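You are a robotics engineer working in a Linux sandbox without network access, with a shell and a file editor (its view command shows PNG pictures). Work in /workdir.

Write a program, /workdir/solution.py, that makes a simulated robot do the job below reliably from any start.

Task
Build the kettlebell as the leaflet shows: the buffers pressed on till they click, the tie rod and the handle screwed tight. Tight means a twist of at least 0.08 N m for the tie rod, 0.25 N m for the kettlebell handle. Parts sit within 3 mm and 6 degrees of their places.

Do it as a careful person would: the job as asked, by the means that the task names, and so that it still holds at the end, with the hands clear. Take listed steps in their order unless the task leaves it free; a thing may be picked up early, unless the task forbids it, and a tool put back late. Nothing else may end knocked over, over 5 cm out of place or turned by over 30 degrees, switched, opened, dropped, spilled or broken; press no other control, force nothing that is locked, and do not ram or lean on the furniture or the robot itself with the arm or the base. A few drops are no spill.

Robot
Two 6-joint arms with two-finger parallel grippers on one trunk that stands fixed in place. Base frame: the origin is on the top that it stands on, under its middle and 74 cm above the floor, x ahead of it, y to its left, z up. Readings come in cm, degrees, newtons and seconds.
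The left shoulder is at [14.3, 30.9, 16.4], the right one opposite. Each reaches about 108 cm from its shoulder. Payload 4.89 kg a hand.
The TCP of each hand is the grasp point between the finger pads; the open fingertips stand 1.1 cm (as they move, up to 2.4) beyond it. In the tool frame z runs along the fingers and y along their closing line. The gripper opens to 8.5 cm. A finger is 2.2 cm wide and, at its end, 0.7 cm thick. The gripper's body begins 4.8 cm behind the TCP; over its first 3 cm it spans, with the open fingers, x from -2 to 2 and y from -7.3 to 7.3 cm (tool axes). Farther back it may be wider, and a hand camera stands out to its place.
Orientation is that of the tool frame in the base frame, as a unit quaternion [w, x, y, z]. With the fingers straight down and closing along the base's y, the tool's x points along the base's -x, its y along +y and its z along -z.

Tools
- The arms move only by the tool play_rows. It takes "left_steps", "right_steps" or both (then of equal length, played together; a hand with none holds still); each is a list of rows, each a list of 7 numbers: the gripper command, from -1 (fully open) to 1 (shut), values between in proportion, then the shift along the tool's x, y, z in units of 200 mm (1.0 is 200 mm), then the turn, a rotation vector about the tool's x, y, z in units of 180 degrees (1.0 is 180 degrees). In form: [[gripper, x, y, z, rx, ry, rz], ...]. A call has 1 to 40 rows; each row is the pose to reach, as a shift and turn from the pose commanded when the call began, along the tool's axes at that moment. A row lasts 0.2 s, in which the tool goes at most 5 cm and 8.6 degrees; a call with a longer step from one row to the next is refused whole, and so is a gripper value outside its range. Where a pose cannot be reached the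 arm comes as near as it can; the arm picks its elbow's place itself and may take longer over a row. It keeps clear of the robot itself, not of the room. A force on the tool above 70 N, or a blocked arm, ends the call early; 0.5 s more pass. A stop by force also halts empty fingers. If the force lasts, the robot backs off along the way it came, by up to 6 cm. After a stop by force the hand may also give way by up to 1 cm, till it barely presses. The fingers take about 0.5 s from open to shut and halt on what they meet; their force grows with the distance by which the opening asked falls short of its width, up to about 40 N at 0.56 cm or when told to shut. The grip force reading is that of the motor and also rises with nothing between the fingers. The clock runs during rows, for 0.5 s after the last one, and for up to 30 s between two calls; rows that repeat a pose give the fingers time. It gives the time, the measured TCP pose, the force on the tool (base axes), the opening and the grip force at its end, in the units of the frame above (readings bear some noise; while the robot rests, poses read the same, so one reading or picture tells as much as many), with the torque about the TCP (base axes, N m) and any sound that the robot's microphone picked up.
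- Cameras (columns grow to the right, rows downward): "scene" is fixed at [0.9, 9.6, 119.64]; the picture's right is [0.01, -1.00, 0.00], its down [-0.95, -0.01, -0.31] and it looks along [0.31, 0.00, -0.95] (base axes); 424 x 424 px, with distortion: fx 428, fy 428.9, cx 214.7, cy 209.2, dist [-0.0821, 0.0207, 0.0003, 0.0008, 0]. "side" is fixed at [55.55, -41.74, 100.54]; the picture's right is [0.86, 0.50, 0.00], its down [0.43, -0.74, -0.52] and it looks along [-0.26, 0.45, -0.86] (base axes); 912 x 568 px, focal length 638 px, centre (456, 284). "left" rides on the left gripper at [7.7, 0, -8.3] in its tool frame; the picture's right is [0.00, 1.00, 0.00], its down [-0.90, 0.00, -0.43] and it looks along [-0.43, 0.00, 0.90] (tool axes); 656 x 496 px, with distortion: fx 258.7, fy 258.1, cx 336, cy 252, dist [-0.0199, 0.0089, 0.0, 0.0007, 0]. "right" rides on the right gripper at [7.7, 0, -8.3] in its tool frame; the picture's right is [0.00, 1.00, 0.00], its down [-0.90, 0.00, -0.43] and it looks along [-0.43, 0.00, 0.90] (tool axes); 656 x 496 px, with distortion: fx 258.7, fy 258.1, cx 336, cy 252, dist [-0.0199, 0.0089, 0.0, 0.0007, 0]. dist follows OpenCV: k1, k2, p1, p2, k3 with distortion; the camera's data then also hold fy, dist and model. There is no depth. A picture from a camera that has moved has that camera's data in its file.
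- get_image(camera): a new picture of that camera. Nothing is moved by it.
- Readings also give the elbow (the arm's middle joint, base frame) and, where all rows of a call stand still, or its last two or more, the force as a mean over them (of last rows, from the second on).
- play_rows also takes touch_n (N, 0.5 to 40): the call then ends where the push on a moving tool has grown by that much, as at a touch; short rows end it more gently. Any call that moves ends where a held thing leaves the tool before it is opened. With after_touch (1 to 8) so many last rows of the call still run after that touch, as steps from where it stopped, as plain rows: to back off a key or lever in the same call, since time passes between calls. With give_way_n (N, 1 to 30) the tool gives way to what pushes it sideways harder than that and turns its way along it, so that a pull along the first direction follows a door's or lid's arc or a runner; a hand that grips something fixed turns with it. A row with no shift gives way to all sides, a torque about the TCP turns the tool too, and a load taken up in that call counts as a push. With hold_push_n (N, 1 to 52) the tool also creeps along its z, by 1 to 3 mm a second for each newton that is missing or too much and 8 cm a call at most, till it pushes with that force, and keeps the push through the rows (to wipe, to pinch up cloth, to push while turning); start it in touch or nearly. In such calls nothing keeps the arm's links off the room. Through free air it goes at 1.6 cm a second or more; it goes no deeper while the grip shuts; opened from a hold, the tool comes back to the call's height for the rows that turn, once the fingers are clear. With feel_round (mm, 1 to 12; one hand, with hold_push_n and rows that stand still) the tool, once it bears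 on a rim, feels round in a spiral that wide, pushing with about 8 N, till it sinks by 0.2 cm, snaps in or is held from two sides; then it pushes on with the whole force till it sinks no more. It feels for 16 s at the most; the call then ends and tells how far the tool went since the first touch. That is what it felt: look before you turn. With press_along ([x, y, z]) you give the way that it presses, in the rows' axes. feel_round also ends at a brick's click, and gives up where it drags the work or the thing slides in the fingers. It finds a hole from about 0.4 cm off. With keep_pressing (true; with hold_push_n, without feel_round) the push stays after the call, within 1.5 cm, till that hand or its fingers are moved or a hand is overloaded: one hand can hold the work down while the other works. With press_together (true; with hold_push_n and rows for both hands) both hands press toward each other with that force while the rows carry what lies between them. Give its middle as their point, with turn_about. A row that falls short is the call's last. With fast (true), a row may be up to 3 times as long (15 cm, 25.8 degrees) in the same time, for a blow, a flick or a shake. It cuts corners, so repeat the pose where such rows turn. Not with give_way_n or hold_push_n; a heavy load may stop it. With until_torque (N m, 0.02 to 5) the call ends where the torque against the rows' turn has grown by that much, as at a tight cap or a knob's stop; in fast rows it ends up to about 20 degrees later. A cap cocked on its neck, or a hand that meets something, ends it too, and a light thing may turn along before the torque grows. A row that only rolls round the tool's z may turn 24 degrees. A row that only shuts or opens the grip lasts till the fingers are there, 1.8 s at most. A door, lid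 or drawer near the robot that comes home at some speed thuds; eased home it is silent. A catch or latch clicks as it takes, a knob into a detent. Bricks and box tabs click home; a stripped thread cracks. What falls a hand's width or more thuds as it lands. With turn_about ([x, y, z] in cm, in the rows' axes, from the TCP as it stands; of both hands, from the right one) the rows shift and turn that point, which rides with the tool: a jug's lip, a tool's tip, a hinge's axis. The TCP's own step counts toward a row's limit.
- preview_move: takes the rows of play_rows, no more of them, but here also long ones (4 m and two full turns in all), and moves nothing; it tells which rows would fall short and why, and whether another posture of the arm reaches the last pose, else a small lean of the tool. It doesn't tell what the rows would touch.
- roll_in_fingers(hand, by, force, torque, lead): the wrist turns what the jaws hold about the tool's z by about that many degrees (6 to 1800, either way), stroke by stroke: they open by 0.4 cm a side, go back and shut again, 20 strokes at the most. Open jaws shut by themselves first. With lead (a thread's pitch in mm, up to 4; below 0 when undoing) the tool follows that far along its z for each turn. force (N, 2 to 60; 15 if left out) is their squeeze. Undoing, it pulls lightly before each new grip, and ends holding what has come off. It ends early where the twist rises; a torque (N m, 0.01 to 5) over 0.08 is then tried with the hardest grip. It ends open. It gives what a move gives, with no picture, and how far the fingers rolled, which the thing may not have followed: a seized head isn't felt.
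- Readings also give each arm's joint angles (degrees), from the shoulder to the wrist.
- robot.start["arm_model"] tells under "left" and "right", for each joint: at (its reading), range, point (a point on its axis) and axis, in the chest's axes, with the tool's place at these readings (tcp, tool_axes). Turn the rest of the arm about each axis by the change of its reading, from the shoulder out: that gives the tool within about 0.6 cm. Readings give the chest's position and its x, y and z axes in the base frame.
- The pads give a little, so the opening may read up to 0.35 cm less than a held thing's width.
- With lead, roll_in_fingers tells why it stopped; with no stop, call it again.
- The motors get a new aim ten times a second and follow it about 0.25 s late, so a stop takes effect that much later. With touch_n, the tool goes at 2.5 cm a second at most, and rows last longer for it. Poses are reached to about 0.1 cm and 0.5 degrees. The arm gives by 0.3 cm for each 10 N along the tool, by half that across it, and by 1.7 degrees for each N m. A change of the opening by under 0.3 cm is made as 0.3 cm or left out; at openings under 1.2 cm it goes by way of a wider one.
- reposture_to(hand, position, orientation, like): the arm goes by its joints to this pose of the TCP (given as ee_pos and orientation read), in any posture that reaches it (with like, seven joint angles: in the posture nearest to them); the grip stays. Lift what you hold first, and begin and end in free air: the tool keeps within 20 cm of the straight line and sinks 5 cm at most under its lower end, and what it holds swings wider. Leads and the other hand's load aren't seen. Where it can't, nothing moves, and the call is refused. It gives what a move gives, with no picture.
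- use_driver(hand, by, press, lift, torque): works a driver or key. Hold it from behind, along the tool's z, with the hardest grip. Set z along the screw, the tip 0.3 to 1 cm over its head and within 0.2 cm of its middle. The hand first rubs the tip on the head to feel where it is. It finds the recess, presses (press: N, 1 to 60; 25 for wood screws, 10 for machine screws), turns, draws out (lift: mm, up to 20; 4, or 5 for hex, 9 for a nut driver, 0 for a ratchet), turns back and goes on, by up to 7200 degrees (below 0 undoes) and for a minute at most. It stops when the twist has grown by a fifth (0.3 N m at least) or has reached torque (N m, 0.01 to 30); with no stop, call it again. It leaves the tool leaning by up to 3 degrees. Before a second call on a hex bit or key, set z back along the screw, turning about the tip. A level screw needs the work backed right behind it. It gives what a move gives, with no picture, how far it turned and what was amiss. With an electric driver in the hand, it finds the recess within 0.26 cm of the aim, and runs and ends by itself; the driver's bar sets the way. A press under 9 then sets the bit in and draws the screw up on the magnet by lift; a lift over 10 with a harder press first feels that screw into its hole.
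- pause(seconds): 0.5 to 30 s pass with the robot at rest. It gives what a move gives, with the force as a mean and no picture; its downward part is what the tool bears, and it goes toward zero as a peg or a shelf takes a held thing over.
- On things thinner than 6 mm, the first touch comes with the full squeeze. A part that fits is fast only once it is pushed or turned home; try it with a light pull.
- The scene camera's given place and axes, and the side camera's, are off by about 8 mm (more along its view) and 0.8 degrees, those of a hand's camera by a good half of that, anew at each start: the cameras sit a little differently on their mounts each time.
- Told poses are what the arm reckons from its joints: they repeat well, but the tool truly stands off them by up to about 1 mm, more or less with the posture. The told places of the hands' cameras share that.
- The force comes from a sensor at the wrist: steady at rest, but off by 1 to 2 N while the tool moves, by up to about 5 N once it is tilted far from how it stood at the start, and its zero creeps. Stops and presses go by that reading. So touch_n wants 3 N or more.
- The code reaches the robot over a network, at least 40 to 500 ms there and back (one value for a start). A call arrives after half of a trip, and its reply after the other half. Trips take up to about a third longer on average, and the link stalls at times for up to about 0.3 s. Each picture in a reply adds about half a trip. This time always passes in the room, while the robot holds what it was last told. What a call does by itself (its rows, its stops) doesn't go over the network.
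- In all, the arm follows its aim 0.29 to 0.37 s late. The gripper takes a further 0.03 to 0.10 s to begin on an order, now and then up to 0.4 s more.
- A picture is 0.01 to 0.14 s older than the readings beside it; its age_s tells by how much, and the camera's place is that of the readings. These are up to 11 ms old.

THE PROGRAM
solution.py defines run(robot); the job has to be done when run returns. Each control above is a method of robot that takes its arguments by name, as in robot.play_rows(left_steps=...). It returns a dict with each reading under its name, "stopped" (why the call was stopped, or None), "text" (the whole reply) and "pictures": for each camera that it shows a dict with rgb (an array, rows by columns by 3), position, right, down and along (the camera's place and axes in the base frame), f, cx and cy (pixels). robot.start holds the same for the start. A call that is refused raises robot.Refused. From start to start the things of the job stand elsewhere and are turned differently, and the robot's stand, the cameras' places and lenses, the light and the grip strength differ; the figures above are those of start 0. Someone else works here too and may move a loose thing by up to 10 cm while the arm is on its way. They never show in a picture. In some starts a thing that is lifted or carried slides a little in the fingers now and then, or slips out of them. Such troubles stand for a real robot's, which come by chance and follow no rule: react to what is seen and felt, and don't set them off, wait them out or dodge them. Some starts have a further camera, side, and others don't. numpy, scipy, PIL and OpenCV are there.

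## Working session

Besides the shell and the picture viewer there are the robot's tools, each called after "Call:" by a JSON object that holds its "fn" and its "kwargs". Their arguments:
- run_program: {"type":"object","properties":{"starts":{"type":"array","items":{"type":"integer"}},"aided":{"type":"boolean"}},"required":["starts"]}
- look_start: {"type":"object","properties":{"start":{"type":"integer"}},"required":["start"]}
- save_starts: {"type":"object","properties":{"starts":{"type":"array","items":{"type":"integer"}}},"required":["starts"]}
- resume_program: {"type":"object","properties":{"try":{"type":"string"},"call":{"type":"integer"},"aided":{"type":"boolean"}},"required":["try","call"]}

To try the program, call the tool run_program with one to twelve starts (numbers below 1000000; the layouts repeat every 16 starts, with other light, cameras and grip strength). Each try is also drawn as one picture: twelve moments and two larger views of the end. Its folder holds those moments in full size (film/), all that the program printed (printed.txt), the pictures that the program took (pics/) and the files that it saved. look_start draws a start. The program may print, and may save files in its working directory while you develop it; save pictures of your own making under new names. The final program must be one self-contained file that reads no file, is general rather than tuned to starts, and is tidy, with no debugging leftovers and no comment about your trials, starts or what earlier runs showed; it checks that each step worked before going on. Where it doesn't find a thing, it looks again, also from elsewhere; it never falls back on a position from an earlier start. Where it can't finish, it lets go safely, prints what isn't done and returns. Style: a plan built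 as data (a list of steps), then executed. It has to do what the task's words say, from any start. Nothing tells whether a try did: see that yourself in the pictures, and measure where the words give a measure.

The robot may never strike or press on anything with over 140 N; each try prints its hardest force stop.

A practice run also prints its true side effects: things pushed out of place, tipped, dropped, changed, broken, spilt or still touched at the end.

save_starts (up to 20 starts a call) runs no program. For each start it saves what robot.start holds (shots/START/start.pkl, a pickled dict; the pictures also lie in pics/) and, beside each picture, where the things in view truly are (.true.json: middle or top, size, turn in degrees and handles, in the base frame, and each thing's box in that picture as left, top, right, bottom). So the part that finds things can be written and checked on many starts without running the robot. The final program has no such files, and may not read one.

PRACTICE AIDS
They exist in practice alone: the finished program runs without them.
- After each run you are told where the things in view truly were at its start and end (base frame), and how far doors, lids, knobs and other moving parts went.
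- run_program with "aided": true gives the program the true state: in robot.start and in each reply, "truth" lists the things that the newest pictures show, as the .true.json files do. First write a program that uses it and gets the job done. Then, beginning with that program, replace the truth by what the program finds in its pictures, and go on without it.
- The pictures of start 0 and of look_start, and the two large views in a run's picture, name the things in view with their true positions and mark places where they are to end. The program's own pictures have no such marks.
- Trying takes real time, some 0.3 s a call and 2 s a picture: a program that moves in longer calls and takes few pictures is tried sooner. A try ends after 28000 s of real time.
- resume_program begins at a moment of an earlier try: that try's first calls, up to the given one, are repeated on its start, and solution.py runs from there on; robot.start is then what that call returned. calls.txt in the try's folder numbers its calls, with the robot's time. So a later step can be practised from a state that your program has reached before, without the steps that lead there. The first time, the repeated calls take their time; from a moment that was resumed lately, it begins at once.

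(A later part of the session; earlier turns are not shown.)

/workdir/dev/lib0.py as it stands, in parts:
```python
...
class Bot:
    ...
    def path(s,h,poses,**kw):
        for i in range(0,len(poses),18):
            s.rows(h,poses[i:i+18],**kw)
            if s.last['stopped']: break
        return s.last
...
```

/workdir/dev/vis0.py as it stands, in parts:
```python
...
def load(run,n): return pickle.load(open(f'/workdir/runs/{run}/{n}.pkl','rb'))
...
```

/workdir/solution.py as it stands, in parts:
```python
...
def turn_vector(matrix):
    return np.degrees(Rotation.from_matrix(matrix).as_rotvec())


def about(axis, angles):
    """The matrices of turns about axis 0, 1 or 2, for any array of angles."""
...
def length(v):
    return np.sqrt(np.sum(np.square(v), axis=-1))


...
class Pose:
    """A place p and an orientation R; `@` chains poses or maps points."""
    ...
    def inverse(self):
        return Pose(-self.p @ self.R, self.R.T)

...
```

Call:
{"fn": "run_program", "kwargs": {"starts": [8,9,10,11,12,13,14,15], "aided": true}}

```text
start 8: the program ran to its end; ended at 95 s after 55 calls; force stops 0; side effects: none; picture: runs/016_start8/film.png
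truly, at the start (base frame, cm): kettlebell base middle [33.8, 0.7, 3.3], turned 22.0 degrees; weight carrier middle [41.5, 19.9, 2.8], turned -91.0 degrees; steel weight middle [16.9, 9.6, 3.8], turned 31.0 degrees; steel weight middle [35.8, 36.5, 3.8], turned 43.0 degrees; steel weight middle [36.2, 30.2, 3.8], turned 125.0 degrees; steel weight middle [32.2, 42.9, 3.8], turned -132.0 degrees; steel weight middle [30.6, 20.6, 3.8], turned 125.0 degrees; steel weight middle [13.4, -1.8, 3.8], turned 164.0 degrees; top shell middle [40.3, -24.4, 5.0], turned -89.0 degrees; rubber buffer middle [16.7, 16.8, 0.6], turned -76.0 degrees; rubber buffer middle [25.1, -17.9, 0.6], turned 134.0 degrees; rubber buffer middle [27.9, -24.8, 0.6], turned -73.0 degrees; rubber buffer middle [7.8, -2.0, 0.6], turned 122.0 degrees; rubber buffer middle [27.8, 15.2, 0.6], turned 111.0 degrees; rubber buffer middle [9.9, -9.9, 0.6], turned -1.0 degrees; tie rod middle [30.5, -13.5, 8.2], turned -90.0 degrees
truly, at the end (base frame, cm): kettlebell base middle [33.8, 0.7, 3.3], turned 22.0 degrees; weight carrier middle [41.5, 19.9, 2.8], turned -91.0 degrees; steel weight middle [16.9, 9.6, 3.8], turned 31.0 degrees; steel weight middle [35.8, 36.5, 3.8], turned 43.0 degrees; steel weight middle [36.2, 30.2, 3.8], turned 125.0 degrees; steel weight middle [32.2, 42.9, 3.8], turned -132.0 degrees; steel weight middle [30.6, 20.6, 3.8], turned 125.0 degrees; steel weight middle [13.4, -1.8, 3.8], turned 164.0 degrees; top shell middle [40.3, -24.4, 5.0], turned -89.0 degrees; rubber buffer middle [16.7, 16.8, 0.6], turned -76.0 degrees; rubber buffer middle [25.1, -17.9, 0.6], turned 134.0 degrees; rubber buffer middle [27.9, -24.8, 0.6], turned -73.0 degrees; rubber buffer middle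 [7.8, -2.0, 0.6], turned 122.0 degrees; rubber buffer middle [27.8, 15.2, 0.6], turned 111.0 degrees; rubber buffer middle [9.9, -9.9, 0.6], turned -1.0 degrees; tie rod middle [30.5, -13.5, 8.2], turned -90.0 degrees
right 0 2.2 [-11.3  -8.9  96.1  87.3  90.  -11.4]
right 1 5.1 [-11.4  -8.9  96.1  87.3  90.  -11.4]
right 2 8.8 [-11.4  -8.9  96.1  87.3  90.  -11.4]
right 3 15.6 [-11.4  -8.9  96.1  87.3  90.  -11.4]
right 4 19.3 [-11.4  -8.9  96.1  87.3  90.  -11.4]
right 5 23.1 [-11.4  -8.9  96.1  87.3  90.  -11.4]
right 6 29.8 [ -0.1 -15.   95.   79.9  89.9 -11.5]
right 7 34.8 [ -0.1   0.   50.   50.   89.9 -11.5]
right 8 37.3 [ -0.1   0.   50.   50.   89.9 -11.5]
right 9 40.2 [ -0.1   0.   50.   50.   89.9 -11.5]
right 10 43.2 [ -0.1   0.   50.   50.   89.9 -11.5]
right 11 46.1 [ -0.1   0.   50.   50.   89.9 -11.5]
right 12 48.6 [ -0.1   0.   50.   50.   89.9 -11.5]
right 13 51.8 [ -0.1   0.   50.   50.   89.9 -11.5]
left 0 FAILED there is no free way
left 1 FAILED there is no free way
left 2 55.1 [46.2  0.7 99.2 99.8 90.1 76. ]
left 3 60.7 [ 44.9 -15.   94.9  79.8  89.9  75.7]
left 4 65.0 [ 15.1 -15.   94.9  79.9  90.1  75.7]
left 5 69.6 [ 15.1 -15.   94.9  79.9  90.1  75.7]
left 6 80.4 [  0.2 -14.9  94.9  79.8  90.2  75.7]
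left 7 83.3 [  0.2 -14.9  94.9  79.8  90.2  75.7]
left 8 86.3 [  0.2 -14.9  94.9  79.8  90.2  75.7]
left 9 89.2 [  0.2 -14.9  94.9  79.8  90.2  75.7]
left 10 91.8 [  0.2 -14.9  94.9  79.8  90.2  75.7]
left 11 94.9 [  0.2 -14.9  94.9  79.8  90.2  75.7]

start 9: the program ran to its end; ended at 91 s after 54 calls; force stops 0; side effects: none; picture: runs/016_start9/film.png
truly, at the start (base frame, cm): kettlebell base middle [34.1, -0.5, 3.3], turned -167.0 degrees; weight carrier middle [39.1, 20.4, 2.8], turned -95.0 degrees; steel weight middle [30.2, 32.9, 3.8], turned -140.0 degrees; steel weight middle [40.8, 43.4, 3.8], turned -20.0 degrees; steel weight middle [44.4, 35.1, 3.8], turned 68.0 degrees; steel weight middle [10.0, 16.4, 3.8], turned 54.0 degrees; steel weight middle [25.4, 40.7, 3.8], turned -52.0 degrees; steel weight middle [19.1, 10.7, 3.8], turned 179.0 degrees; top shell middle [41.5, -25.0, 5.0], turned -90.0 degrees; rubber buffer middle [47.8, 9.7, 0.6], turned -66.0 degrees; rubber buffer middle [37.9, -13.5, 0.6], turned -59.0 degrees; rubber buffer middle [14.1, -30.4, 0.6], turned 32.0 degrees; rubber buffer middle [28.9, 15.8, 0.6], turned -42.0 degrees; rubber buffer middle [20.3, -3.7, 0.6], turned 93.0 degrees; rubber buffer middle [24.6, -24.1, 0.6], turned -7.0 degrees; tie rod middle [30.5, -13.5, 8.2], turned -90.0 degrees
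truly, at the end (base frame, cm): kettlebell base middle [34.1, -0.5, 3.3], turned -167.0 degrees; weight carrier middle [39.1, 20.4, 2.8], turned -95.0 degrees; steel weight middle [30.2, 32.9, 3.8], turned -140.0 degrees; steel weight middle [40.8, 43.4, 3.8], turned -20.0 degrees; steel weight middle [44.4, 35.1, 3.8], turned 68.0 degrees; steel weight middle [10.0, 16.4, 3.8], turned 54.0 degrees; steel weight middle [25.4, 40.7, 3.8], turned -52.0 degrees; steel weight middle [19.1, 10.7, 3.8], turned 179.0 degrees; top shell middle [41.5, -25.0, 5.0], turned -90.0 degrees; rubber buffer middle [47.8, 9.7, 0.6], turned -66.0 degrees; rubber buffer middle [37.9, -13.5, 0.6], turned -59.0 degrees; rubber buffer middle [14.1, -30.4, 0.6], turned 32.0 degrees; rubber buffer middle [28.9, 15.8, 0.6], turned -42.0 degrees; rubber buffer middle [20.3, -3.7, 0.6], turned 93.0 degrees; rubber buffer middle [24.6, -24.1, 0.6], turned -7.0 degrees; tie rod middle [30.5, -13.5, 8.2], turned -90.0 degrees
right 0 1.8 [-21.  -26.1 109.   83.   89.9 -21. ]
right 1 4.6 [-21.  -26.1 109.   83.   89.9 -21. ]
right 2 8.3 [-21.  -26.1 109.   83.   89.9 -21. ]
right 3 14.9 [-21.  -26.1 109.   83.   89.9 -21. ]
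right 4 18.6 [-21.  -26.1 109.   83.   89.9 -21. ]
right 5 22.2 [-21.  -26.1 109.   83.   89.9 -21. ]
right 6 27.3 [-21.  -26.1 109.   83.   89.9 -21. ]
right 7 32.5 [ -0.1  -0.2  50.4  50.3  89.9 -20.8]
right 8 35.0 [  0.   -0.2  50.4  50.3  89.9 -20.8]
right 9 37.8 [ -0.1  -0.2  50.4  50.3  89.9 -20.8]
right 10 40.7 [ -0.1  -0.2  50.4  50.3  89.9 -20.8]
right 11 43.5 [ -0.1  -0.2  50.4  50.3  89.9 -20.8]
right 12 46.0 [ -0.1  -0.2  50.4  50.3  89.9 -20.8]
right 13 49.0 [ -0.1  -0.2  50.4  50.3  89.9 -20.8]
left 0 FAILED there is no free way
left 1 FAILED there is no free way
left 2 52.1 [ 45.   -0.6 100.5 100.   90.1  75. ]
left 3 57.5 [ 45.1 -15.   95.   80.1  90.1  75.1]
left 4 61.7 [ 15.  -15.   95.   80.   90.1  75. ]
left 5 67.7 [  0.1 -14.8  94.8  79.8  90.1  75.2]
left 6 76.8 [  0.1 -14.8  94.8  79.8  90.1  75.2]
left 7 79.8 [  0.1 -14.8  94.8  79.8  90.1  75.2]
left 8 82.7 [  0.1 -14.8  94.8  79.8  90.1  75.2]
left 9 85.5 [  0.1 -14.8  94.8  79.8  90.1  75.2]
left 10 88.0 [  0.1 -14.8  94.8  79.8  90.1  75.2]
left 11 91.0 [  0.1 -14.8  94.8  79.8  90.1  75.2]

start 10: the program ran to its end; ended at 93 s after 55 calls; force stops 0; side effects: none; picture: runs/016_start10/film.png
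truly, at the start (base frame, cm): kettlebell base middle [28.6, -3.3, 3.3], turned 17.0 degrees; weight carrier middle [37.9, 15.5, 2.8], turned -83.0 degrees; steel weight middle [20.7, 34.2, 3.8], turned 56.0 degrees; steel weight middle [22.5, 11.9, 3.8], turned 92.0 degrees; steel weight middle [41.8, 25.7, 3.8], turned 90.0 degrees; steel weight middle [30.1, 39.9, 3.8], turned -140.0 degrees; steel weight middle [28.2, 29.9, 3.8], turned -32.0 degrees; steel weight middle [15.8, 24.0, 3.8], turned -19.0 degrees; top shell middle [36.3, -28.6, 5.0], turned -90.0 degrees; rubber buffer middle [41.7, -14.3, 0.6], turned -88.0 degrees; rubber buffer middle [11.8, 6.7, 0.6], turned -46.0 degrees; rubber buffer middle [17.4, -21.7, 0.6], turned -161.0 degrees; rubber buffer middle [9.2, -18.5, 0.6], turned 116.0 degrees; rubber buffer middle [20.5, -29.7, 0.6], turned -66.0 degrees; rubber buffer middle [27.1, -45.1, 0.6], turned 140.0 degrees; tie rod middle [25.5, -18.5, 8.2], turned -90.0 degrees
truly, at the end (base frame, cm): kettlebell base middle [28.6, -3.3, 3.3], turned 17.0 degrees; weight carrier middle [37.9, 15.5, 2.8], turned -83.0 degrees; steel weight middle [20.7, 34.2, 3.8], turned 56.0 degrees; steel weight middle [22.5, 11.9, 3.8], turned 92.0 degrees; steel weight middle [41.8, 25.7, 3.8], turned 90.0 degrees; steel weight middle [30.1, 39.9, 3.8], turned -140.0 degrees; steel weight middle [28.2, 29.9, 3.8], turned -32.0 degrees; steel weight middle [15.8, 24.0, 3.8], turned -19.0 degrees; top shell middle [36.3, -28.6, 5.0], turned -90.0 degrees; rubber buffer middle [41.7, -14.3, 0.6], turned -88.0 degrees; rubber buffer middle [11.8, 6.7, 0.6], turned -46.0 degrees; rubber buffer middle [17.4, -21.7, 0.6], turned -161.0 degrees; rubber buffer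 middle [9.2, -18.5, 0.6], turned 116.0 degrees; rubber buffer middle [20.5, -29.7, 0.6], turned -66.0 degrees; rubber buffer middle [27.1, -45.1, 0.6], turned 140.0 degrees; tie rod middle [25.5, -18.5, 8.2], turned -90.0 degrees
right 0 2.4 [15.7  6.4 87.4 93.9 90.  15.7]
right 1 5.2 [15.7  6.4 87.4 93.9 90.  15.7]
right 2 8.8 [15.7  6.4 87.4 93.9 90.  15.7]
right 3 15.4 [15.7  6.4 87.4 93.9 90.  15.7]
right 4 19.0 [15.7  6.4 87.4 93.9 90.  15.7]
right 5 22.6 [15.7  6.4 87.4 93.9 90.  15.7]
right 6 29.5 [  0.  -15.2  95.2  80.3  90.   15.6]
right 7 34.4 [ 0.   0.2 49.7 49.8 90.1 15.6]
right 8 36.9 [ 0.   0.2 49.7 49.8 90.1 15.6]
right 9 39.7 [ 0.   0.2 49.7 49.8 90.1 15.6]
right 10 42.4 [ 0.   0.2 49.7 49.8 90.1 15.6]
right 11 45.2 [ 0.   0.2 49.7 49.8 90.1 15.6]
right 12 47.6 [ 0.   0.2 49.7 49.8 90.1 15.6]
right 13 50.5 [ 0.   0.2 49.7 49.8 90.1 15.6]
left 0 FAILED there is no free way
left 1 FAILED there is no free way
left 2 54.5 [ 47.5  -7.9 107.2  99.4  90.   77.5]
left 3 59.7 [ 45.  -15.   95.   79.9  89.9  77.6]
left 4 63.9 [ 15.  -15.   95.   79.9  90.   77.4]
left 5 68.2 [ 15.  -15.   95.   79.9  90.   77.4]
left 6 78.7 [  0.1 -15.1  95.1  80.2  90.   77.4]
left 7 81.5 [  0.1 -15.1  95.1  80.2  90.   77.4]
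left 8 84.3 [  0.1 -15.1  95.1  80.2  90.   77.4]
left 9 87.1 [  0.1 -15.1  95.1  80.2  90.   77.4]
left 10 89.5 [  0.1 -15.1  95.1  80.2  90.   77.4]
left 11 92.5 [  0.1 -15.1  95.1  80.2  90.   77.4]

start 11: the program ran to its end; ended at 100 s after 55 calls; force stops 0; side effects: none; picture: runs/016_start11/film.png
truly, at the start (base frame, cm): kettlebell base middle [34.4, 11.2, 3.3], turned 175.0 degrees; weight carrier middle [28.5, 31.2, 2.8], turned -73.0 degrees; steel weight middle [16.3, 51.1, 3.8], turned -110.0 degrees; steel weight middle [35.4, 44.0, 3.8], turned 52.0 degrees; steel weight middle [32.7, 58.6, 3.8], turned -125.0 degrees; steel weight middle [32.0, 49.8, 3.8], turned -95.0 degrees; steel weight middle [51.5, 43.7, 3.8], turned 173.0 degrees; steel weight middle [23.0, -4.5, 3.8], turned 90.0 degrees; top shell middle [43.8, -32.4, 5.0], turned 112.0 degrees; rubber buffer middle [12.7, 10.9, 0.6], turned -158.0 degrees; rubber buffer middle [45.5, -10.4, 0.6], turned -176.0 degrees; rubber buffer middle [17.4, 29.5, 0.6], turned -152.0 degrees; rubber buffer middle [40.9, -7.8, 0.6], turned 11.0 degrees; rubber buffer middle [37.3, -0.7, 0.6], turned 72.0 degrees; rubber buffer middle [48.1, 5.0, 0.6], turned -30.0 degrees; tie rod middle [30.5, -3.5, 8.2], turned -90.0 degrees
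truly, at the end (base frame, cm): kettlebell base middle [34.4, 11.2, 3.3], turned 175.0 degrees; weight carrier middle [28.5, 31.2, 2.8], turned -73.0 degrees; steel weight middle [16.3, 51.1, 3.8], turned -110.0 degrees; steel weight middle [35.4, 44.0, 3.8], turned 52.0 degrees; steel weight middle [32.7, 58.6, 3.8], turned -125.0 degrees; steel weight middle [32.0, 49.8, 3.8], turned -95.0 degrees; steel weight middle [51.5, 43.7, 3.8], turned 173.0 degrees; steel weight middle [23.0, -4.5, 3.8], turned 90.0 degrees; top shell middle [43.8, -32.4, 5.0], turned 112.0 degrees; rubber buffer middle [12.7, 10.9, 0.6], turned -158.0 degrees; rubber buffer middle [45.5, -10.4, 0.6], turned -176.0 degrees; rubber buffer middle [17.4, 29.5, 0.6], turned -152.0 degrees; rubber buffer middle [40.9, -7.8, 0.6], turned 11.0 degrees; rubber buffer middle [37.3, -0.7, 0.6], turned 72.0 degrees; rubber buffer middle [48.1, 5.0, 0.6], turned -30.0 degrees; tie rod middle [30.5, -3.5, 8.2], turned -90.0 degrees
right 0 1.8 [-26.3  -3.4 105.9 102.3  90.  -26.3]
right 1 4.8 [-26.3  -3.4 105.9 102.3  90.  -26.3]
right 2 8.6 [-26.3  -3.4 105.9 102.3  90.  -26.3]
right 3 15.5 [-26.3  -3.4 105.9 102.3  90.  -26.3]
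right 4 19.4 [-26.3  -3.4 105.9 102.3  90.  -26.3]
right 5 23.2 [-26.3  -3.4 105.9 102.3  90.  -26.3]
right 6 31.0 [ -0.1 -15.1  95.1  80.1  89.9 -26.3]
right 7 36.1 [  0.   -0.1  50.2  50.2  89.9 -26.2]
right 8 38.3 [  0.   -0.1  50.2  50.2  89.9 -26.2]
right 9 41.3 [  0.   -0.1  50.2  50.2  89.9 -26.2]
right 10 44.4 [  0.   -0.1  50.2  50.2  89.9 -26.2]
right 11 47.4 [  0.   -0.1  50.2  50.2  90.  -26.2]
right 12 50.1 [  0.   -0.1  50.2  50.2  89.9 -26.2]
right 13 53.3 [  0.   -0.1  50.2  50.2  89.9 -26.2]
left 0 FAILED there is no free way
left 1 FAILED there is no free way
left 2 58.3 [59.9  5.  75.  79.9 89.9 82.8]
left 3 64.0 [75.   5.  75.  80.  90.  82.8]
left 4 70.5 [14.9  5.  75.  79.9 89.7 82.8]
left 5 75.1 [14.9  5.  75.  79.9 89.7 82.8]
left 6 84.5 [14.9  5.  75.  79.9 89.7 82.8]
left 7 87.6 [14.9  5.  75.  79.9 89.7 82.8]
left 8 90.6 [14.9  5.  75.  79.9 89.7 82.8]
left 9 93.6 [14.9  5.  75.  79.9 89.7 82.8]
left 10 96.2 [14.9  5.  75.  79.9 89.7 82.8]
left 11 99.5 [14.9  5.  75.  79.9 89.7 82.8]

start 12: the program ran to its end; ended at 101 s after 56 calls; force stops 0; side effects: none; picture: runs/016_start12/film.png
truly, at the start (base frame, cm): kettlebell base middle [41.0, -5.6, 3.3], turned -90.0 degrees; weight carrier middle [48.6, 31.1, 2.8], turned -175.0 degrees; steel weight middle [19.1, 36.2, 3.8], turned -160.0 degrees; steel weight middle [26.7, 44.4, 3.8], turned 172.0 degrees; steel weight middle [24.8, 18.4, 3.8], turned -21.0 degrees; steel weight middle [34.1, 33.0, 3.8], turned 57.0 degrees; steel weight middle [24.3, 11.0, 3.8], turned -54.0 degrees; steel weight middle [27.8, -1.4, 3.8], turned 108.0 degrees; top shell middle [41.5, -30.0, 5.0], turned -90.0 degrees; rubber buffer middle [25.1, -9.6, 0.6], turned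 7.0 degrees; rubber buffer middle [25.0, -24.3, 0.6], turned -103.0 degrees; rubber buffer middle [25.7, 3.9, 0.6], turned -100.0 degrees; rubber buffer middle [31.1, 8.0, 0.6], turned 10.0 degrees; rubber buffer middle [40.7, -46.1, 0.6], turned -161.0 degrees; rubber buffer middle [17.6, -3.3, 0.6], turned -109.0 degrees; tie rod middle [30.5, -18.5, 8.2], turned -90.0 degrees
truly, at the end (base frame, cm): kettlebell base middle [41.0, -5.6, 3.3], turned -90.0 degrees; weight carrier middle [48.6, 31.1, 2.8], turned -175.0 degrees; steel weight middle [19.1, 36.2, 3.8], turned -160.0 degrees; steel weight middle [26.7, 44.4, 3.8], turned 172.0 degrees; steel weight middle [24.8, 18.4, 3.8], turned -21.0 degrees; steel weight middle [34.1, 33.0, 3.8], turned 57.0 degrees; steel weight middle [24.3, 11.0, 3.8], turned -54.0 degrees; steel weight middle [27.8, -1.4, 3.8], turned 108.0 degrees; top shell middle [41.5, -30.0, 5.0], turned -90.0 degrees; rubber buffer middle [25.1, -9.6, 0.6], turned 7.0 degrees; rubber buffer middle [25.0, -24.3, 0.6], turned -103.0 degrees; rubber buffer middle [25.7, 3.9, 0.6], turned -100.0 degrees; rubber buffer middle [31.1, 8.0, 0.6], turned 10.0 degrees; rubber buffer middle [40.7, -46.1, 0.6], turned -161.0 degrees; rubber buffer middle [17.6, -3.3, 0.6], turned -109.0 degrees; tie rod middle [30.5, -18.5, 8.2], turned -90.0 degrees
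right 0 2.0 [ 4.1  1.9 92.8 94.7 90.   4. ]
right 1 5.0 [ 4.1  1.9 92.8 94.7 90.   4. ]
right 2 8.9 [ 4.1  1.9 92.8 94.7 90.   4. ]
right 3 15.8 [ 4.1  1.9 92.8 94.7 90.   4. ]
right 4 19.7 [ 4.1  1.9 92.8 94.7 90.   4. ]
right 5 23.6 [ 4.   1.9 92.8 94.7 90.   4. ]
right 6 30.8 [ -0.2 -15.1  95.1  80.1  89.8   3.7]
right 7 36.0 [ 0.  -0.1 50.1 50.  89.9  3.9]
right 8 39.1 [ 0.  -0.1 50.1 50.  89.9  3.9]
right 9 42.1 [ 0.  -0.1 50.1 50.  89.9  3.9]
right 10 45.2 [ 0.  -0.1 50.1 50.  89.9  3.9]
right 11 48.3 [ 0.  -0.1 50.1 50.  89.9  3.9]
right 12 51.0 [ 0.  -0.1 50.1 50.  89.9  3.9]
right 13 54.2 [ 0.  -0.1 50.1 50.  89.9  3.9]
left 0 FAILED there is no free way
left 1 FAILED there is no free way
left 2 58.3 [ 34.9  -1.1 100.9  99.8  89.9  64.9]
left 3 64.1 [ 30.  -14.9  94.9  79.9  90.   64.8]
left 4 68.3 [ 15.2 -14.9  94.9  80.   90.3  64.8]
left 5 72.9 [ 15.2 -14.9  94.9  80.   90.3  64.8]
left 6 83.5 [  0.  -14.9  94.9  80.   89.9  64.5]
left 7 88.2 [-14.9 -14.9  94.8  79.8  90.1  64.4]
left 8 91.2 [-14.9 -14.9  94.8  79.7  90.1  64.4]
left 9 94.3 [-14.9 -14.9  94.8  79.8  90.1  64.4]
left 10 97.0 [-14.9 -14.9  94.8  79.7  90.1  64.4]
left 11 100.2 [-14.9 -14.9  94.8  79.7  90.1  64.4]

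start 13: the program ran to its end; ended at 90 s after 54 calls; force stops 0; side effects: none; picture: runs/016_start13/film.png
truly, at the start (base frame, cm): kettlebell base middle [31.1, 3.6, 3.3], turned 89.0 degrees; weight carrier middle [40.0, 21.1, 2.8], turned 86.0 degrees; steel weight middle [42.9, 32.6, 3.8], turned 114.0 degrees; steel weight middle [52.6, 44.7, 3.8], turned -104.0 degrees; steel weight middle [35.4, 39.2, 3.8], turned -33.0 degrees; steel weight middle [28.0, 17.7, 3.8], turned -145.0 degrees; steel weight middle [25.9, 39.0, 3.8], turned 96.0 degrees; steel weight middle [16.3, 16.7, 3.8], turned 134.0 degrees; top shell middle [41.5, -25.0, 5.0], turned -90.0 degrees; rubber buffer middle [29.2, 31.5, 0.6], turned -7.0 degrees; rubber buffer middle [17.4, 6.6, 0.6], turned -90.0 degrees; rubber buffer middle [6.4, -16.3, 0.6], turned -156.0 degrees; rubber buffer middle [23.2, -8.2, 0.6], turned -101.0 degrees; rubber buffer middle [22.8, -15.0, 0.6], turned -25.0 degrees; rubber buffer middle [44.3, 1.7, 0.6], turned -155.0 degrees; tie rod middle [30.5, -13.5, 8.2], turned -90.0 degrees
truly, at the end (base frame, cm): kettlebell base middle [31.1, 3.6, 3.3], turned 89.0 degrees; weight carrier middle [40.0, 21.1, 2.8], turned 86.0 degrees; steel weight middle [42.9, 32.6, 3.8], turned 114.0 degrees; steel weight middle [52.6, 44.7, 3.8], turned -104.0 degrees; steel weight middle [35.4, 39.2, 3.8], turned -33.0 degrees; steel weight middle [28.0, 17.7, 3.8], turned -145.0 degrees; steel weight middle [25.9, 39.0, 3.8], turned 96.0 degrees; steel weight middle [16.3, 16.7, 3.8], turned 134.0 degrees; top shell middle [41.5, -25.0, 5.0], turned -90.0 degrees; rubber buffer middle [29.2, 31.5, 0.6], turned -7.0 degrees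; rubber buffer middle [17.4, 6.6, 0.6], turned -90.0 degrees; rubber buffer middle [6.4, -16.3, 0.6], turned -156.0 degrees; rubber buffer middle [23.2, -8.2, 0.6], turned -101.0 degrees; rubber buffer middle [22.8, -15.0, 0.6], turned -25.0 degrees; rubber buffer middle [44.3, 1.7, 0.6], turned -155.0 degrees; tie rod middle [30.5, -13.5, 8.2], turned -90.0 degrees
right 0 1.8 [-19.2 -25.2 117.8  92.6  90.  -19.3]
right 1 4.6 [-19.2 -25.2 117.8  92.6  90.  -19.3]
right 2 8.2 [-19.2 -25.2 117.8  92.6  90.  -19.3]
right 3 14.8 [-19.3 -25.2 117.8  92.6  90.  -19.3]
right 4 18.4 [-19.3 -25.2 117.8  92.6  90.  -19.3]
right 5 22.0 [-19.3 -25.2 117.8  92.6  90.  -19.3]
right 6 27.0 [-19.3 -25.2 117.8  92.6  90.  -19.3]
right 7 32.4 [  0.1  -0.1  50.3  50.2  90.2 -19.2]
right 8 34.6 [  0.1  -0.1  50.2  50.2  90.2 -19.2]
right 9 37.4 [  0.1  -0.1  50.3  50.2  90.2 -19.2]
right 10 40.2 [  0.1  -0.1  50.2  50.2  90.2 -19.2]
right 11 43.0 [  0.1  -0.1  50.2  50.2  90.2 -19.2]
right 12 45.5 [  0.1  -0.1  50.3  50.2  90.2 -19.2]
right 13 48.5 [  0.1  -0.1  50.3  50.2  90.2 -19.2]
left 0 FAILED there is no free way
left 1 FAILED there is no free way
left 2 51.5 [50.7  2.7 97.1 99.6 90.  81. ]
left 3 57.1 [ 44.9 -15.   94.9  79.9  89.9  80.9]
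left 4 61.3 [ 15.  -15.   95.   80.   89.9  80.7]
left 5 65.7 [ 15.  -15.   95.   80.   89.9  80.7]
left 6 74.7 [ 15.  -15.   95.   80.   89.9  80.7]
left 7 79.1 [  0.  -15.1  95.1  80.2  90.   80.5]
left 8 81.9 [  0.  -15.1  95.1  80.2  90.   80.5]
left 9 84.7 [  0.  -15.1  95.1  80.2  90.   80.5]
left 10 87.1 [  0.  -15.1  95.1  80.2  90.   80.5]
left 11 90.1 [  0.  -15.1  95.1  80.2  90.   80.5]

start 14: the program ran to its end; ended at 102 s after 55 calls; force stops 0; side effects: none; picture: runs/016_start14/film.png
truly, at the start (base frame, cm): kettlebell base middle [37.3, -3.2, 3.3], turned 177.0 degrees; weight carrier middle [34.0, 16.7, 2.8], turned 12.0 degrees; steel weight middle [36.7, 42.9, 3.8], turned 151.0 degrees; steel weight middle [34.9, 33.4, 3.8], turned 157.0 degrees; steel weight middle [26.5, 31.5, 3.8], turned 10.0 degrees; steel weight middle [48.1, 22.5, 3.8], turned 171.0 degrees; steel weight middle [9.1, 9.8, 3.8], turned -2.0 degrees; steel weight middle [22.5, -18.3, 3.8], turned -130.0 degrees; top shell middle [41.5, -30.0, 5.0], turned -90.0 degrees; rubber buffer middle [17.7, 8.8, 0.6], turned -87.0 degrees; rubber buffer middle [36.7, -15.0, 0.6], turned 108.0 degrees; rubber buffer middle [15.2, 2.8, 0.6], turned -123.0 degrees; rubber buffer middle [27.9, -38.7, 0.6], turned -111.0 degrees; rubber buffer middle [13.3, -11.1, 0.6], turned 119.0 degrees; rubber buffer middle [34.6, -42.3, 0.6], turned -34.0 degrees; tie rod middle [30.5, -18.5, 8.2], turned -90.0 degrees
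truly, at the end (base frame, cm): kettlebell base middle [37.3, -3.2, 3.3], turned 177.0 degrees; weight carrier middle [34.0, 16.7, 2.8], turned 12.0 degrees; steel weight middle [36.7, 42.9, 3.8], turned 151.0 degrees; steel weight middle [34.9, 33.4, 3.8], turned 157.0 degrees; steel weight middle [26.5, 31.5, 3.8], turned 10.0 degrees; steel weight middle [48.1, 22.5, 3.8], turned 171.0 degrees; steel weight middle [9.1, 9.8, 3.8], turned -2.0 degrees; steel weight middle [22.5, -18.3, 3.8], turned -130.0 degrees; top shell middle [41.5, -30.0, 5.0], turned -90.0 degrees; rubber buffer middle [17.7, 8.8, 0.6], turned -87.0 degrees; rubber buffer middle [36.7, -15.0, 0.6], turned 108.0 degrees; rubber buffer middle [15.2, 2.8, 0.6], turned -123.0 degrees; rubber buffer middle [27.9, -38.7, 0.6], turned -111.0 degrees; rubber buffer middle [13.3, -11.1, 0.6], turned 119.0 degrees; rubber buffer middle [34.6, -42.3, 0.6], turned -34.0 degrees; tie rod middle [30.5, -18.5, 8.2], turned -90.0 degrees
right 0 2.6 [ 3.5  3.8 96.  99.8 90.   3.5]
right 1 5.7 [ 3.5  3.9 96.  99.8 90.   3.5]
right 2 9.6 [ 3.5  3.8 96.  99.8 90.   3.5]
right 3 16.7 [ 3.5  3.9 96.  99.8 90.   3.5]
right 4 20.6 [ 3.5  3.9 96.  99.8 90.   3.5]
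right 5 24.6 [ 3.5  3.9 96.  99.8 90.   3.5]
right 6 32.0 [  0.1 -15.   95.   80.1  90.2   3.6]
right 7 37.2 [-0.1  0.  50.  49.9 89.9  3.4]
right 8 40.2 [-0.1  0.  50.  49.9 89.9  3.3]
right 9 43.3 [-0.1  0.  50.  49.9 89.9  3.3]
right 10 46.4 [-0.1  0.  50.  49.9 89.9  3.3]
right 11 49.6 [-0.1  0.  50.  49.9 89.9  3.3]
right 12 52.4 [-0.1  0.  50.  49.9 89.9  3.3]
right 13 55.7 [-0.1  0.  50.  49.9 89.9  3.3]
left 0 FAILED there is no free way
left 1 FAILED there is no free way
left 2 59.8 [ 40.1  -1.3 101.1  99.7  90.1  70.1]
left 3 65.7 [ 45.  -15.1  95.1  80.   90.1  70.1]
left 4 70.3 [ 15.  -15.   95.   79.8  90.   69.9]
left 5 75.0 [ 15.  -15.   95.   79.8  90.   69.9]
left 6 85.7 [  0.  -15.1  95.1  80.   90.   69.8]
left 7 88.8 [  0.  -15.1  95.1  80.   90.   69.8]
left 8 91.9 [  0.  -15.   95.1  80.   90.   69.8]
left 9 95.2 [  0.1 -15.   95.1  80.   90.   69.9]
left 10 97.8 [  0.  -15.1  95.1  80.   90.   69.8]
left 11 101.1 [  0.  -15.   95.1  80.   90.   69.8]

start 15: the program ran to its end; ended at 88 s after 55 calls; force stops 0; side effects: none; picture: runs/016_start15/film.png
truly, at the start (base frame, cm): kettlebell base middle [35.3, 10.7, 3.3], turned -90.0 degrees; weight carrier middle [40.2, 29.4, 2.8], turned -65.0 degrees; steel weight middle [37.2, 52.2, 3.8], turned -65.0 degrees; steel weight middle [15.4, 30.6, 3.8], turned 79.0 degrees; steel weight middle [29.4, 60.2, 3.8], turned -169.0 degrees; steel weight middle [44.1, 58.8, 3.8], turned 51.0 degrees; steel weight middle [48.7, 43.0, 3.8], turned -50.0 degrees; steel weight middle [28.6, 23.3, 3.8], turned 119.0 degrees; top shell middle [43.6, -24.4, 5.0], turned 122.0 degrees; rubber buffer middle [21.9, 40.1, 0.6], turned -145.0 degrees; rubber buffer middle [37.1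, -5.6, 0.6], turned 81.0 degrees; rubber buffer middle [45.4, -2.3, 0.6], turned -164.0 degrees; rubber buffer middle [25.8, -1.3, 0.6], turned -145.0 degrees; rubber buffer middle [23.5, 5.0, 0.6], turned -17.0 degrees; rubber buffer middle [13.0, 8.7, 0.6], turned 37.0 degrees; tie rod middle [30.5, -3.5, 8.2], turned -90.0 degrees
truly, at the end (base frame, cm): kettlebell base middle [35.3, 10.7, 3.3], turned -90.0 degrees; weight carrier middle [40.2, 29.4, 2.8], turned -65.0 degrees; steel weight middle [37.2, 52.2, 3.8], turned -65.0 degrees; steel weight middle [15.4, 30.6, 3.8], turned 79.0 degrees; steel weight middle [29.4, 60.2, 3.8], turned -169.0 degrees; steel weight middle [44.1, 58.8, 3.8], turned 51.0 degrees; steel weight middle [48.7, 43.0, 3.8], turned -50.0 degrees; steel weight middle [28.6, 23.3, 3.8], turned 119.0 degrees; top shell middle [43.6, -24.4, 5.0], turned 122.0 degrees; rubber buffer middle [21.9, 40.1, 0.6], turned -145.0 degrees; rubber buffer middle [37.1, -5.6, 0.6], turned 81.0 degrees; rubber buffer middle [45.4, -2.3, 0.6], turned -164.0 degrees; rubber buffer middle [25.8, -1.3, 0.6], turned -145.0 degrees; rubber buffer middle [23.5, 5.0, 0.6], turned -17.0 degrees; rubber buffer middle [13.0, 8.7, 0.6], turned 37.0 degrees; tie rod middle [30.5, -3.5, 8.2], turned -90.0 degrees
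right 0 1.9 [-20.7 -41.9 126.2  84.4  90.  -20.7]
right 1 4.5 [-20.7 -41.9 126.2  84.4  90.  -20.7]
right 2 7.9 [-20.7 -41.9 126.2  84.4  90.  -20.7]
right 3 14.2 [-20.7 -41.9 126.3  84.4  90.  -20.7]
right 4 17.6 [-20.7 -41.9 126.3  84.4  90.  -20.7]
right 5 21.0 [-20.7 -41.9 126.3  84.4  90.  -20.7]
right 6 27.0 [-14.9 -34.9 114.9  79.8  90.1 -20.4]
right 7 31.9 [ -0.2  -0.1  50.1  50.   89.8 -20.7]
right 8 33.9 [ -0.2  -0.1  50.1  50.   89.8 -20.7]
right 9 36.5 [ -0.2  -0.1  50.1  50.   89.8 -20.7]
right 10 39.1 [ -0.2  -0.1  50.1  50.   89.8 -20.7]
right 11 41.6 [ -0.2  -0.1  50.1  50.   89.8 -20.7]
right 12 43.8 [ -0.2  -0.1  50.1  50.   89.8 -20.7]
right 13 46.6 [ -0.2  -0.1  50.1  50.   89.8 -20.7]
left 0 FAILED there is no free way
left 1 FAILED there is no free way
left 2 51.3 [60.   4.9 75.1 80.2 89.9 82.1]
left 3 56.4 [74.9  5.  75.  79.9 89.9 82.3]
left 4 62.3 [15.1  4.9 75.1 80.1 90.2 82.3]
left 5 66.5 [15.1  4.9 75.1 80.1 90.2 82.4]
left 6 75.2 [15.1  4.9 75.1 80.1 90.2 82.4]
left 7 77.8 [15.1  4.9 75.1 80.1 90.2 82.4]
left 8 80.3 [15.1  4.9 75.1 80.1 90.2 82.4]
left 9 83.0 [15.1  4.9 75.1 80.1 90.2 82.4]
left 10 85.2 [15.1  4.9 75.1 80.1 90.2 82.4]
left 11 88.0 [15.1  4.9 75.1 80.1 90.2 82.4]
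```

```bash
cd /workdir && cat > dev/t1.py <<'E'
import sys,glob,pickle;sys.path.insert(0,'/workdir')
from solution import *
np.set_printoptions(precision=3,suppress=True,linewidth=200)
for s in range(16):
    run=f'runs/{"015" if s<8 else "016"}_start{s}'
    for h in 'rl':
        M=[];N=[];B=[];W=[]
        for f in sorted(glob.glob(f'{run}/{h}*.pkl')):
            d=pickle.load(open(f,'rb'));p=d['pic'];hand=d['hand'];r=d['read']
            w,*xyz=r[hand+'_orientation'];T=Pose(r[hand+'_ee_pos'],Rotation.from_quat([*xyz,w]).as_matrix())
            C=T.inverse()@Pose(p['position'],Rotation.from_matrix(np.c_[p['right'],p['down'],p['along']]).as_matrix())
            M.append(np.r_[C.p,turn_vector(C.R@about(2,-90)@about(0,0))]);g=p['rgb'].astype(np.float32)
            gx=cv2.Sobel(cv2.GaussianBlur(g,(0,0),.8),-1,1,0)/8;N.append(np.median(length(gx)[:280]));b=g[:280].reshape(-1,3);br=b.sum(1)
            W.append(np.median(b[br>np.percentile(br,60)],axis=0))
        M=np.array(M);print(s,h,M.mean(0),M.std(0),'noise %.2f'%np.median(N),np.median(W,axis=0),np.ptp(np.array(W)[:,1]),p['rgb'].shape[:2],round(p['f']))
print({k:v for k,v in p.items() if k!='rgb'})
E
python3 dev/t1.py
```

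```text
0 r [  7.651   0.011  -8.319  -0.023 -25.484  -0.012] [0.052 0.066 0.016 0.081 0.077 0.041] noise 0.63 [153.5 157.5 158. ] 31.0 (496, 656) 259
0 l [  7.707  -0.03   -8.309  -0.031 -25.505   0.003] [0.078 0.057 0.02  0.091 0.091 0.052] noise 0.73 [129.  132.5 134.5] 24.0 (496, 656) 259
1 r [  7.711  -0.021  -8.317   0.013 -25.501   0.006] [0.053 0.079 0.011 0.065 0.051 0.037] noise 0.72 [151.  144.5 141. ] 30.0 (496, 656) 259
1 l [  7.654   0.048  -8.325  -0.007 -25.484   0.045] [0.092 0.069 0.017 0.063 0.059 0.048] noise 0.99 [129.5 131.  132. ] 16.0 (496, 656) 259
2 r [  7.669  -0.017  -8.313  -0.007 -25.444  -0.068] [0.066 0.056 0.015 0.055 0.059 0.052] noise 0.66 [148.5 145.5 144.5] 28.0 (496, 656) 259
2 l [  7.705   0.001  -8.261  -0.019 -25.471  -0.033] [0.068 0.082 0.016 0.043 0.035 0.049] noise 1.10 [130. 131. 133.] 15.0 (496, 656) 259
3 r [  7.708  -0.025  -8.319   0.037 -25.436  -0.039] [0.071 0.06  0.017 0.081 0.057 0.052] noise 0.65 [164.5 168.  169.5] 20.0 (496, 656) 259
3 l [  7.691   0.046  -8.316   0.046 -25.464   0.007] [0.091 0.081 0.011 0.074 0.058 0.049] noise 0.53 [141. 142. 141.] 24.0 (496, 656) 259
4 r [  7.676  -0.011  -8.307  -0.043 -25.475  -0.14 ] [0.046 0.034 0.015 0.055 0.043 0.069] noise 0.83 [145.5 144.5 144.5] 23.0 (496, 656) 259
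4 l [  7.71    0.012  -8.315  -0.031 -25.479  -0.079] [0.041 0.058 0.017 0.039 0.038 0.08 ] noise 0.93 [145.5 147.5 147.5] 29.0 (496, 656) 259
5 r [  7.68   -0.032  -8.307  -0.006 -25.487   0.014] [0.062 0.049 0.016 0.046 0.051 0.03 ] noise 0.61 [143.  146.  146.5] 21.0 (496, 656) 259
5 l [  7.718   0.029  -8.312   0.025 -25.492  -0.003] [0.054 0.079 0.018 0.055 0.034 0.029] noise 0.65 [137.  140.  139.5] 26.0 (496, 656) 259
6 r [  7.717  -0.003  -8.315   0.    -25.53   -0.058] [0.042 0.064 0.02  0.067 0.071 0.057] noise 0.73 [147.  151.5 154. ] 22.0 (496, 656) 259
6 l [  7.667   0.037  -8.312   0.022 -25.533  -0.056] [0.077 0.062 0.013 0.088 0.048 0.035] noise 0.71 [138. 152. 165.] 21.0 (496, 656) 259
7 r [  7.685   0.031  -8.32    0.018 -25.45   -0.036] [0.06  0.038 0.018 0.053 0.081 0.067] noise 0.83 [139.  147.5 148. ] 18.0 (496, 656) 259
7 l [  7.66   -0.009  -8.31   -0.002 -25.46   -0.014] [0.046 0.062 0.015 0.041 0.042 0.068] noise 1.18 [153. 157. 158.] 26.0 (496, 656) 259
8 r [  7.658  -0.003  -8.314   0.007 -25.49    0.053] [0.038 0.054 0.017 0.054 0.051 0.045] noise 0.64 [156.5 154.5 152. ] 21.0 (496, 656) 259
8 l [  7.704  -0.016  -8.311   0.005 -25.495   0.074] [0.049 0.06  0.014 0.062 0.035 0.051] noise 1.21 [136.5 142.5 145.5] 15.0 (496, 656) 259
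9 r [  7.718   0.031  -8.315   0.006 -25.48   -0.017] [0.066 0.061 0.016 0.049 0.078 0.046] noise 0.61 [131.5 135.  139.5] 20.0 (496, 656) 259
9 l [  7.65    0.004  -8.308   0.026 -25.484  -0.002] [0.078 0.083 0.02  0.056 0.075 0.042] noise 0.67 [132.  133.5 132.5] 21.0 (496, 656) 259
10 r [  7.67   -0.001  -8.208  -0.011 -25.512  -0.035] [0.05  0.062 0.018 0.039 0.05  0.039] noise 1.23 [137.5 145.5 149.5] 25.0 (496, 656) 259
10 l [  7.652   0.029  -8.306   0.011 -25.481  -0.006] [0.068 0.057 0.015 0.044 0.04  0.044] noise 1.17 [138.5 137.5 141. ] 23.0 (496, 656) 259
11 r [  7.7    -0.015  -8.316  -0.016 -25.492  -0.035] [0.042 0.058 0.02  0.066 0.039 0.058] noise 0.77 [153.5 156.5 156. ] 24.0 (496, 656) 259
11 l [  7.68    0.025  -8.311   0.023 -25.505  -0.018] [0.053 0.052 0.009 0.071 0.059 0.053] noise 1.04 [151. 154. 154.] 17.0 (496, 656) 259
12 r [  7.651  -0.001  -8.317   0.016 -25.491  -0.104] [0.057 0.07  0.014 0.056 0.078 0.052] noise 0.60 [144.  142.5 135.5] 21.0 (496, 656) 259
12 l [  7.715  -0.024  -8.31    0.023 -25.5    -0.066] [0.086 0.086 0.016 0.055 0.056 0.058] noise 0.85 [146.5 146.5 141. ] 28.0 (496, 656) 259
13 r [  7.716   0.002  -8.321  -0.032 -25.491  -0.076] [0.045 0.051 0.018 0.082 0.077 0.042] noise 0.83 [138.5 148.  152.5] 30.0 (496, 656) 259
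13 l [  7.663   0.025  -8.311  -0.053 -25.503  -0.098] [0.06  0.061 0.012 0.087 0.08  0.049] noise 0.66 [135. 142. 138.] 21.0 (496, 656) 259
14 r [  7.711   0.007  -8.311   0.028 -25.505   0.033] [0.044 0.055 0.019 0.062 0.043 0.062] noise 0.60 [146.  147.  147.5] 21.0 (496, 656) 259
14 l [  7.666   0.013  -8.312   0.033 -25.519   0.047] [0.062 0.061 0.013 0.056 0.034 0.046] noise 1.14 [163.  160.5 157.5] 27.0 (496, 656) 259
15 r [  7.757   0.027  -8.263   0.023 -25.509  -0.034] [0.052 0.045 0.007 0.025 0.069 0.038] noise 1.02 [136. 140. 142.] 25.0 (496, 656) 259
15 l [  7.69   -0.028  -8.311   0.021 -25.502  -0.049] [0.058 0.047 0.017 0.048 0.059 0.024] noise 0.63 [119.5 121.  120.5] 18.0 (496, 656) 259
{'position': array([36.02, 11.72, 32.28]), 'right': array([-0.867,  0.498,  0.003]), 'down': array([0.451, 0.782, 0.431]), 'along': array([ 0.212,  0.375, -0.902]), 'f': 258.7, 'cx': 336.0, 'cy': 252.0, 'fy': 258.1, 'dist': array([-0.02 ,  0.009,  0.   ,  0.001,  0.   ]), 'model': 'radial', 'age_s': 0.112}
```

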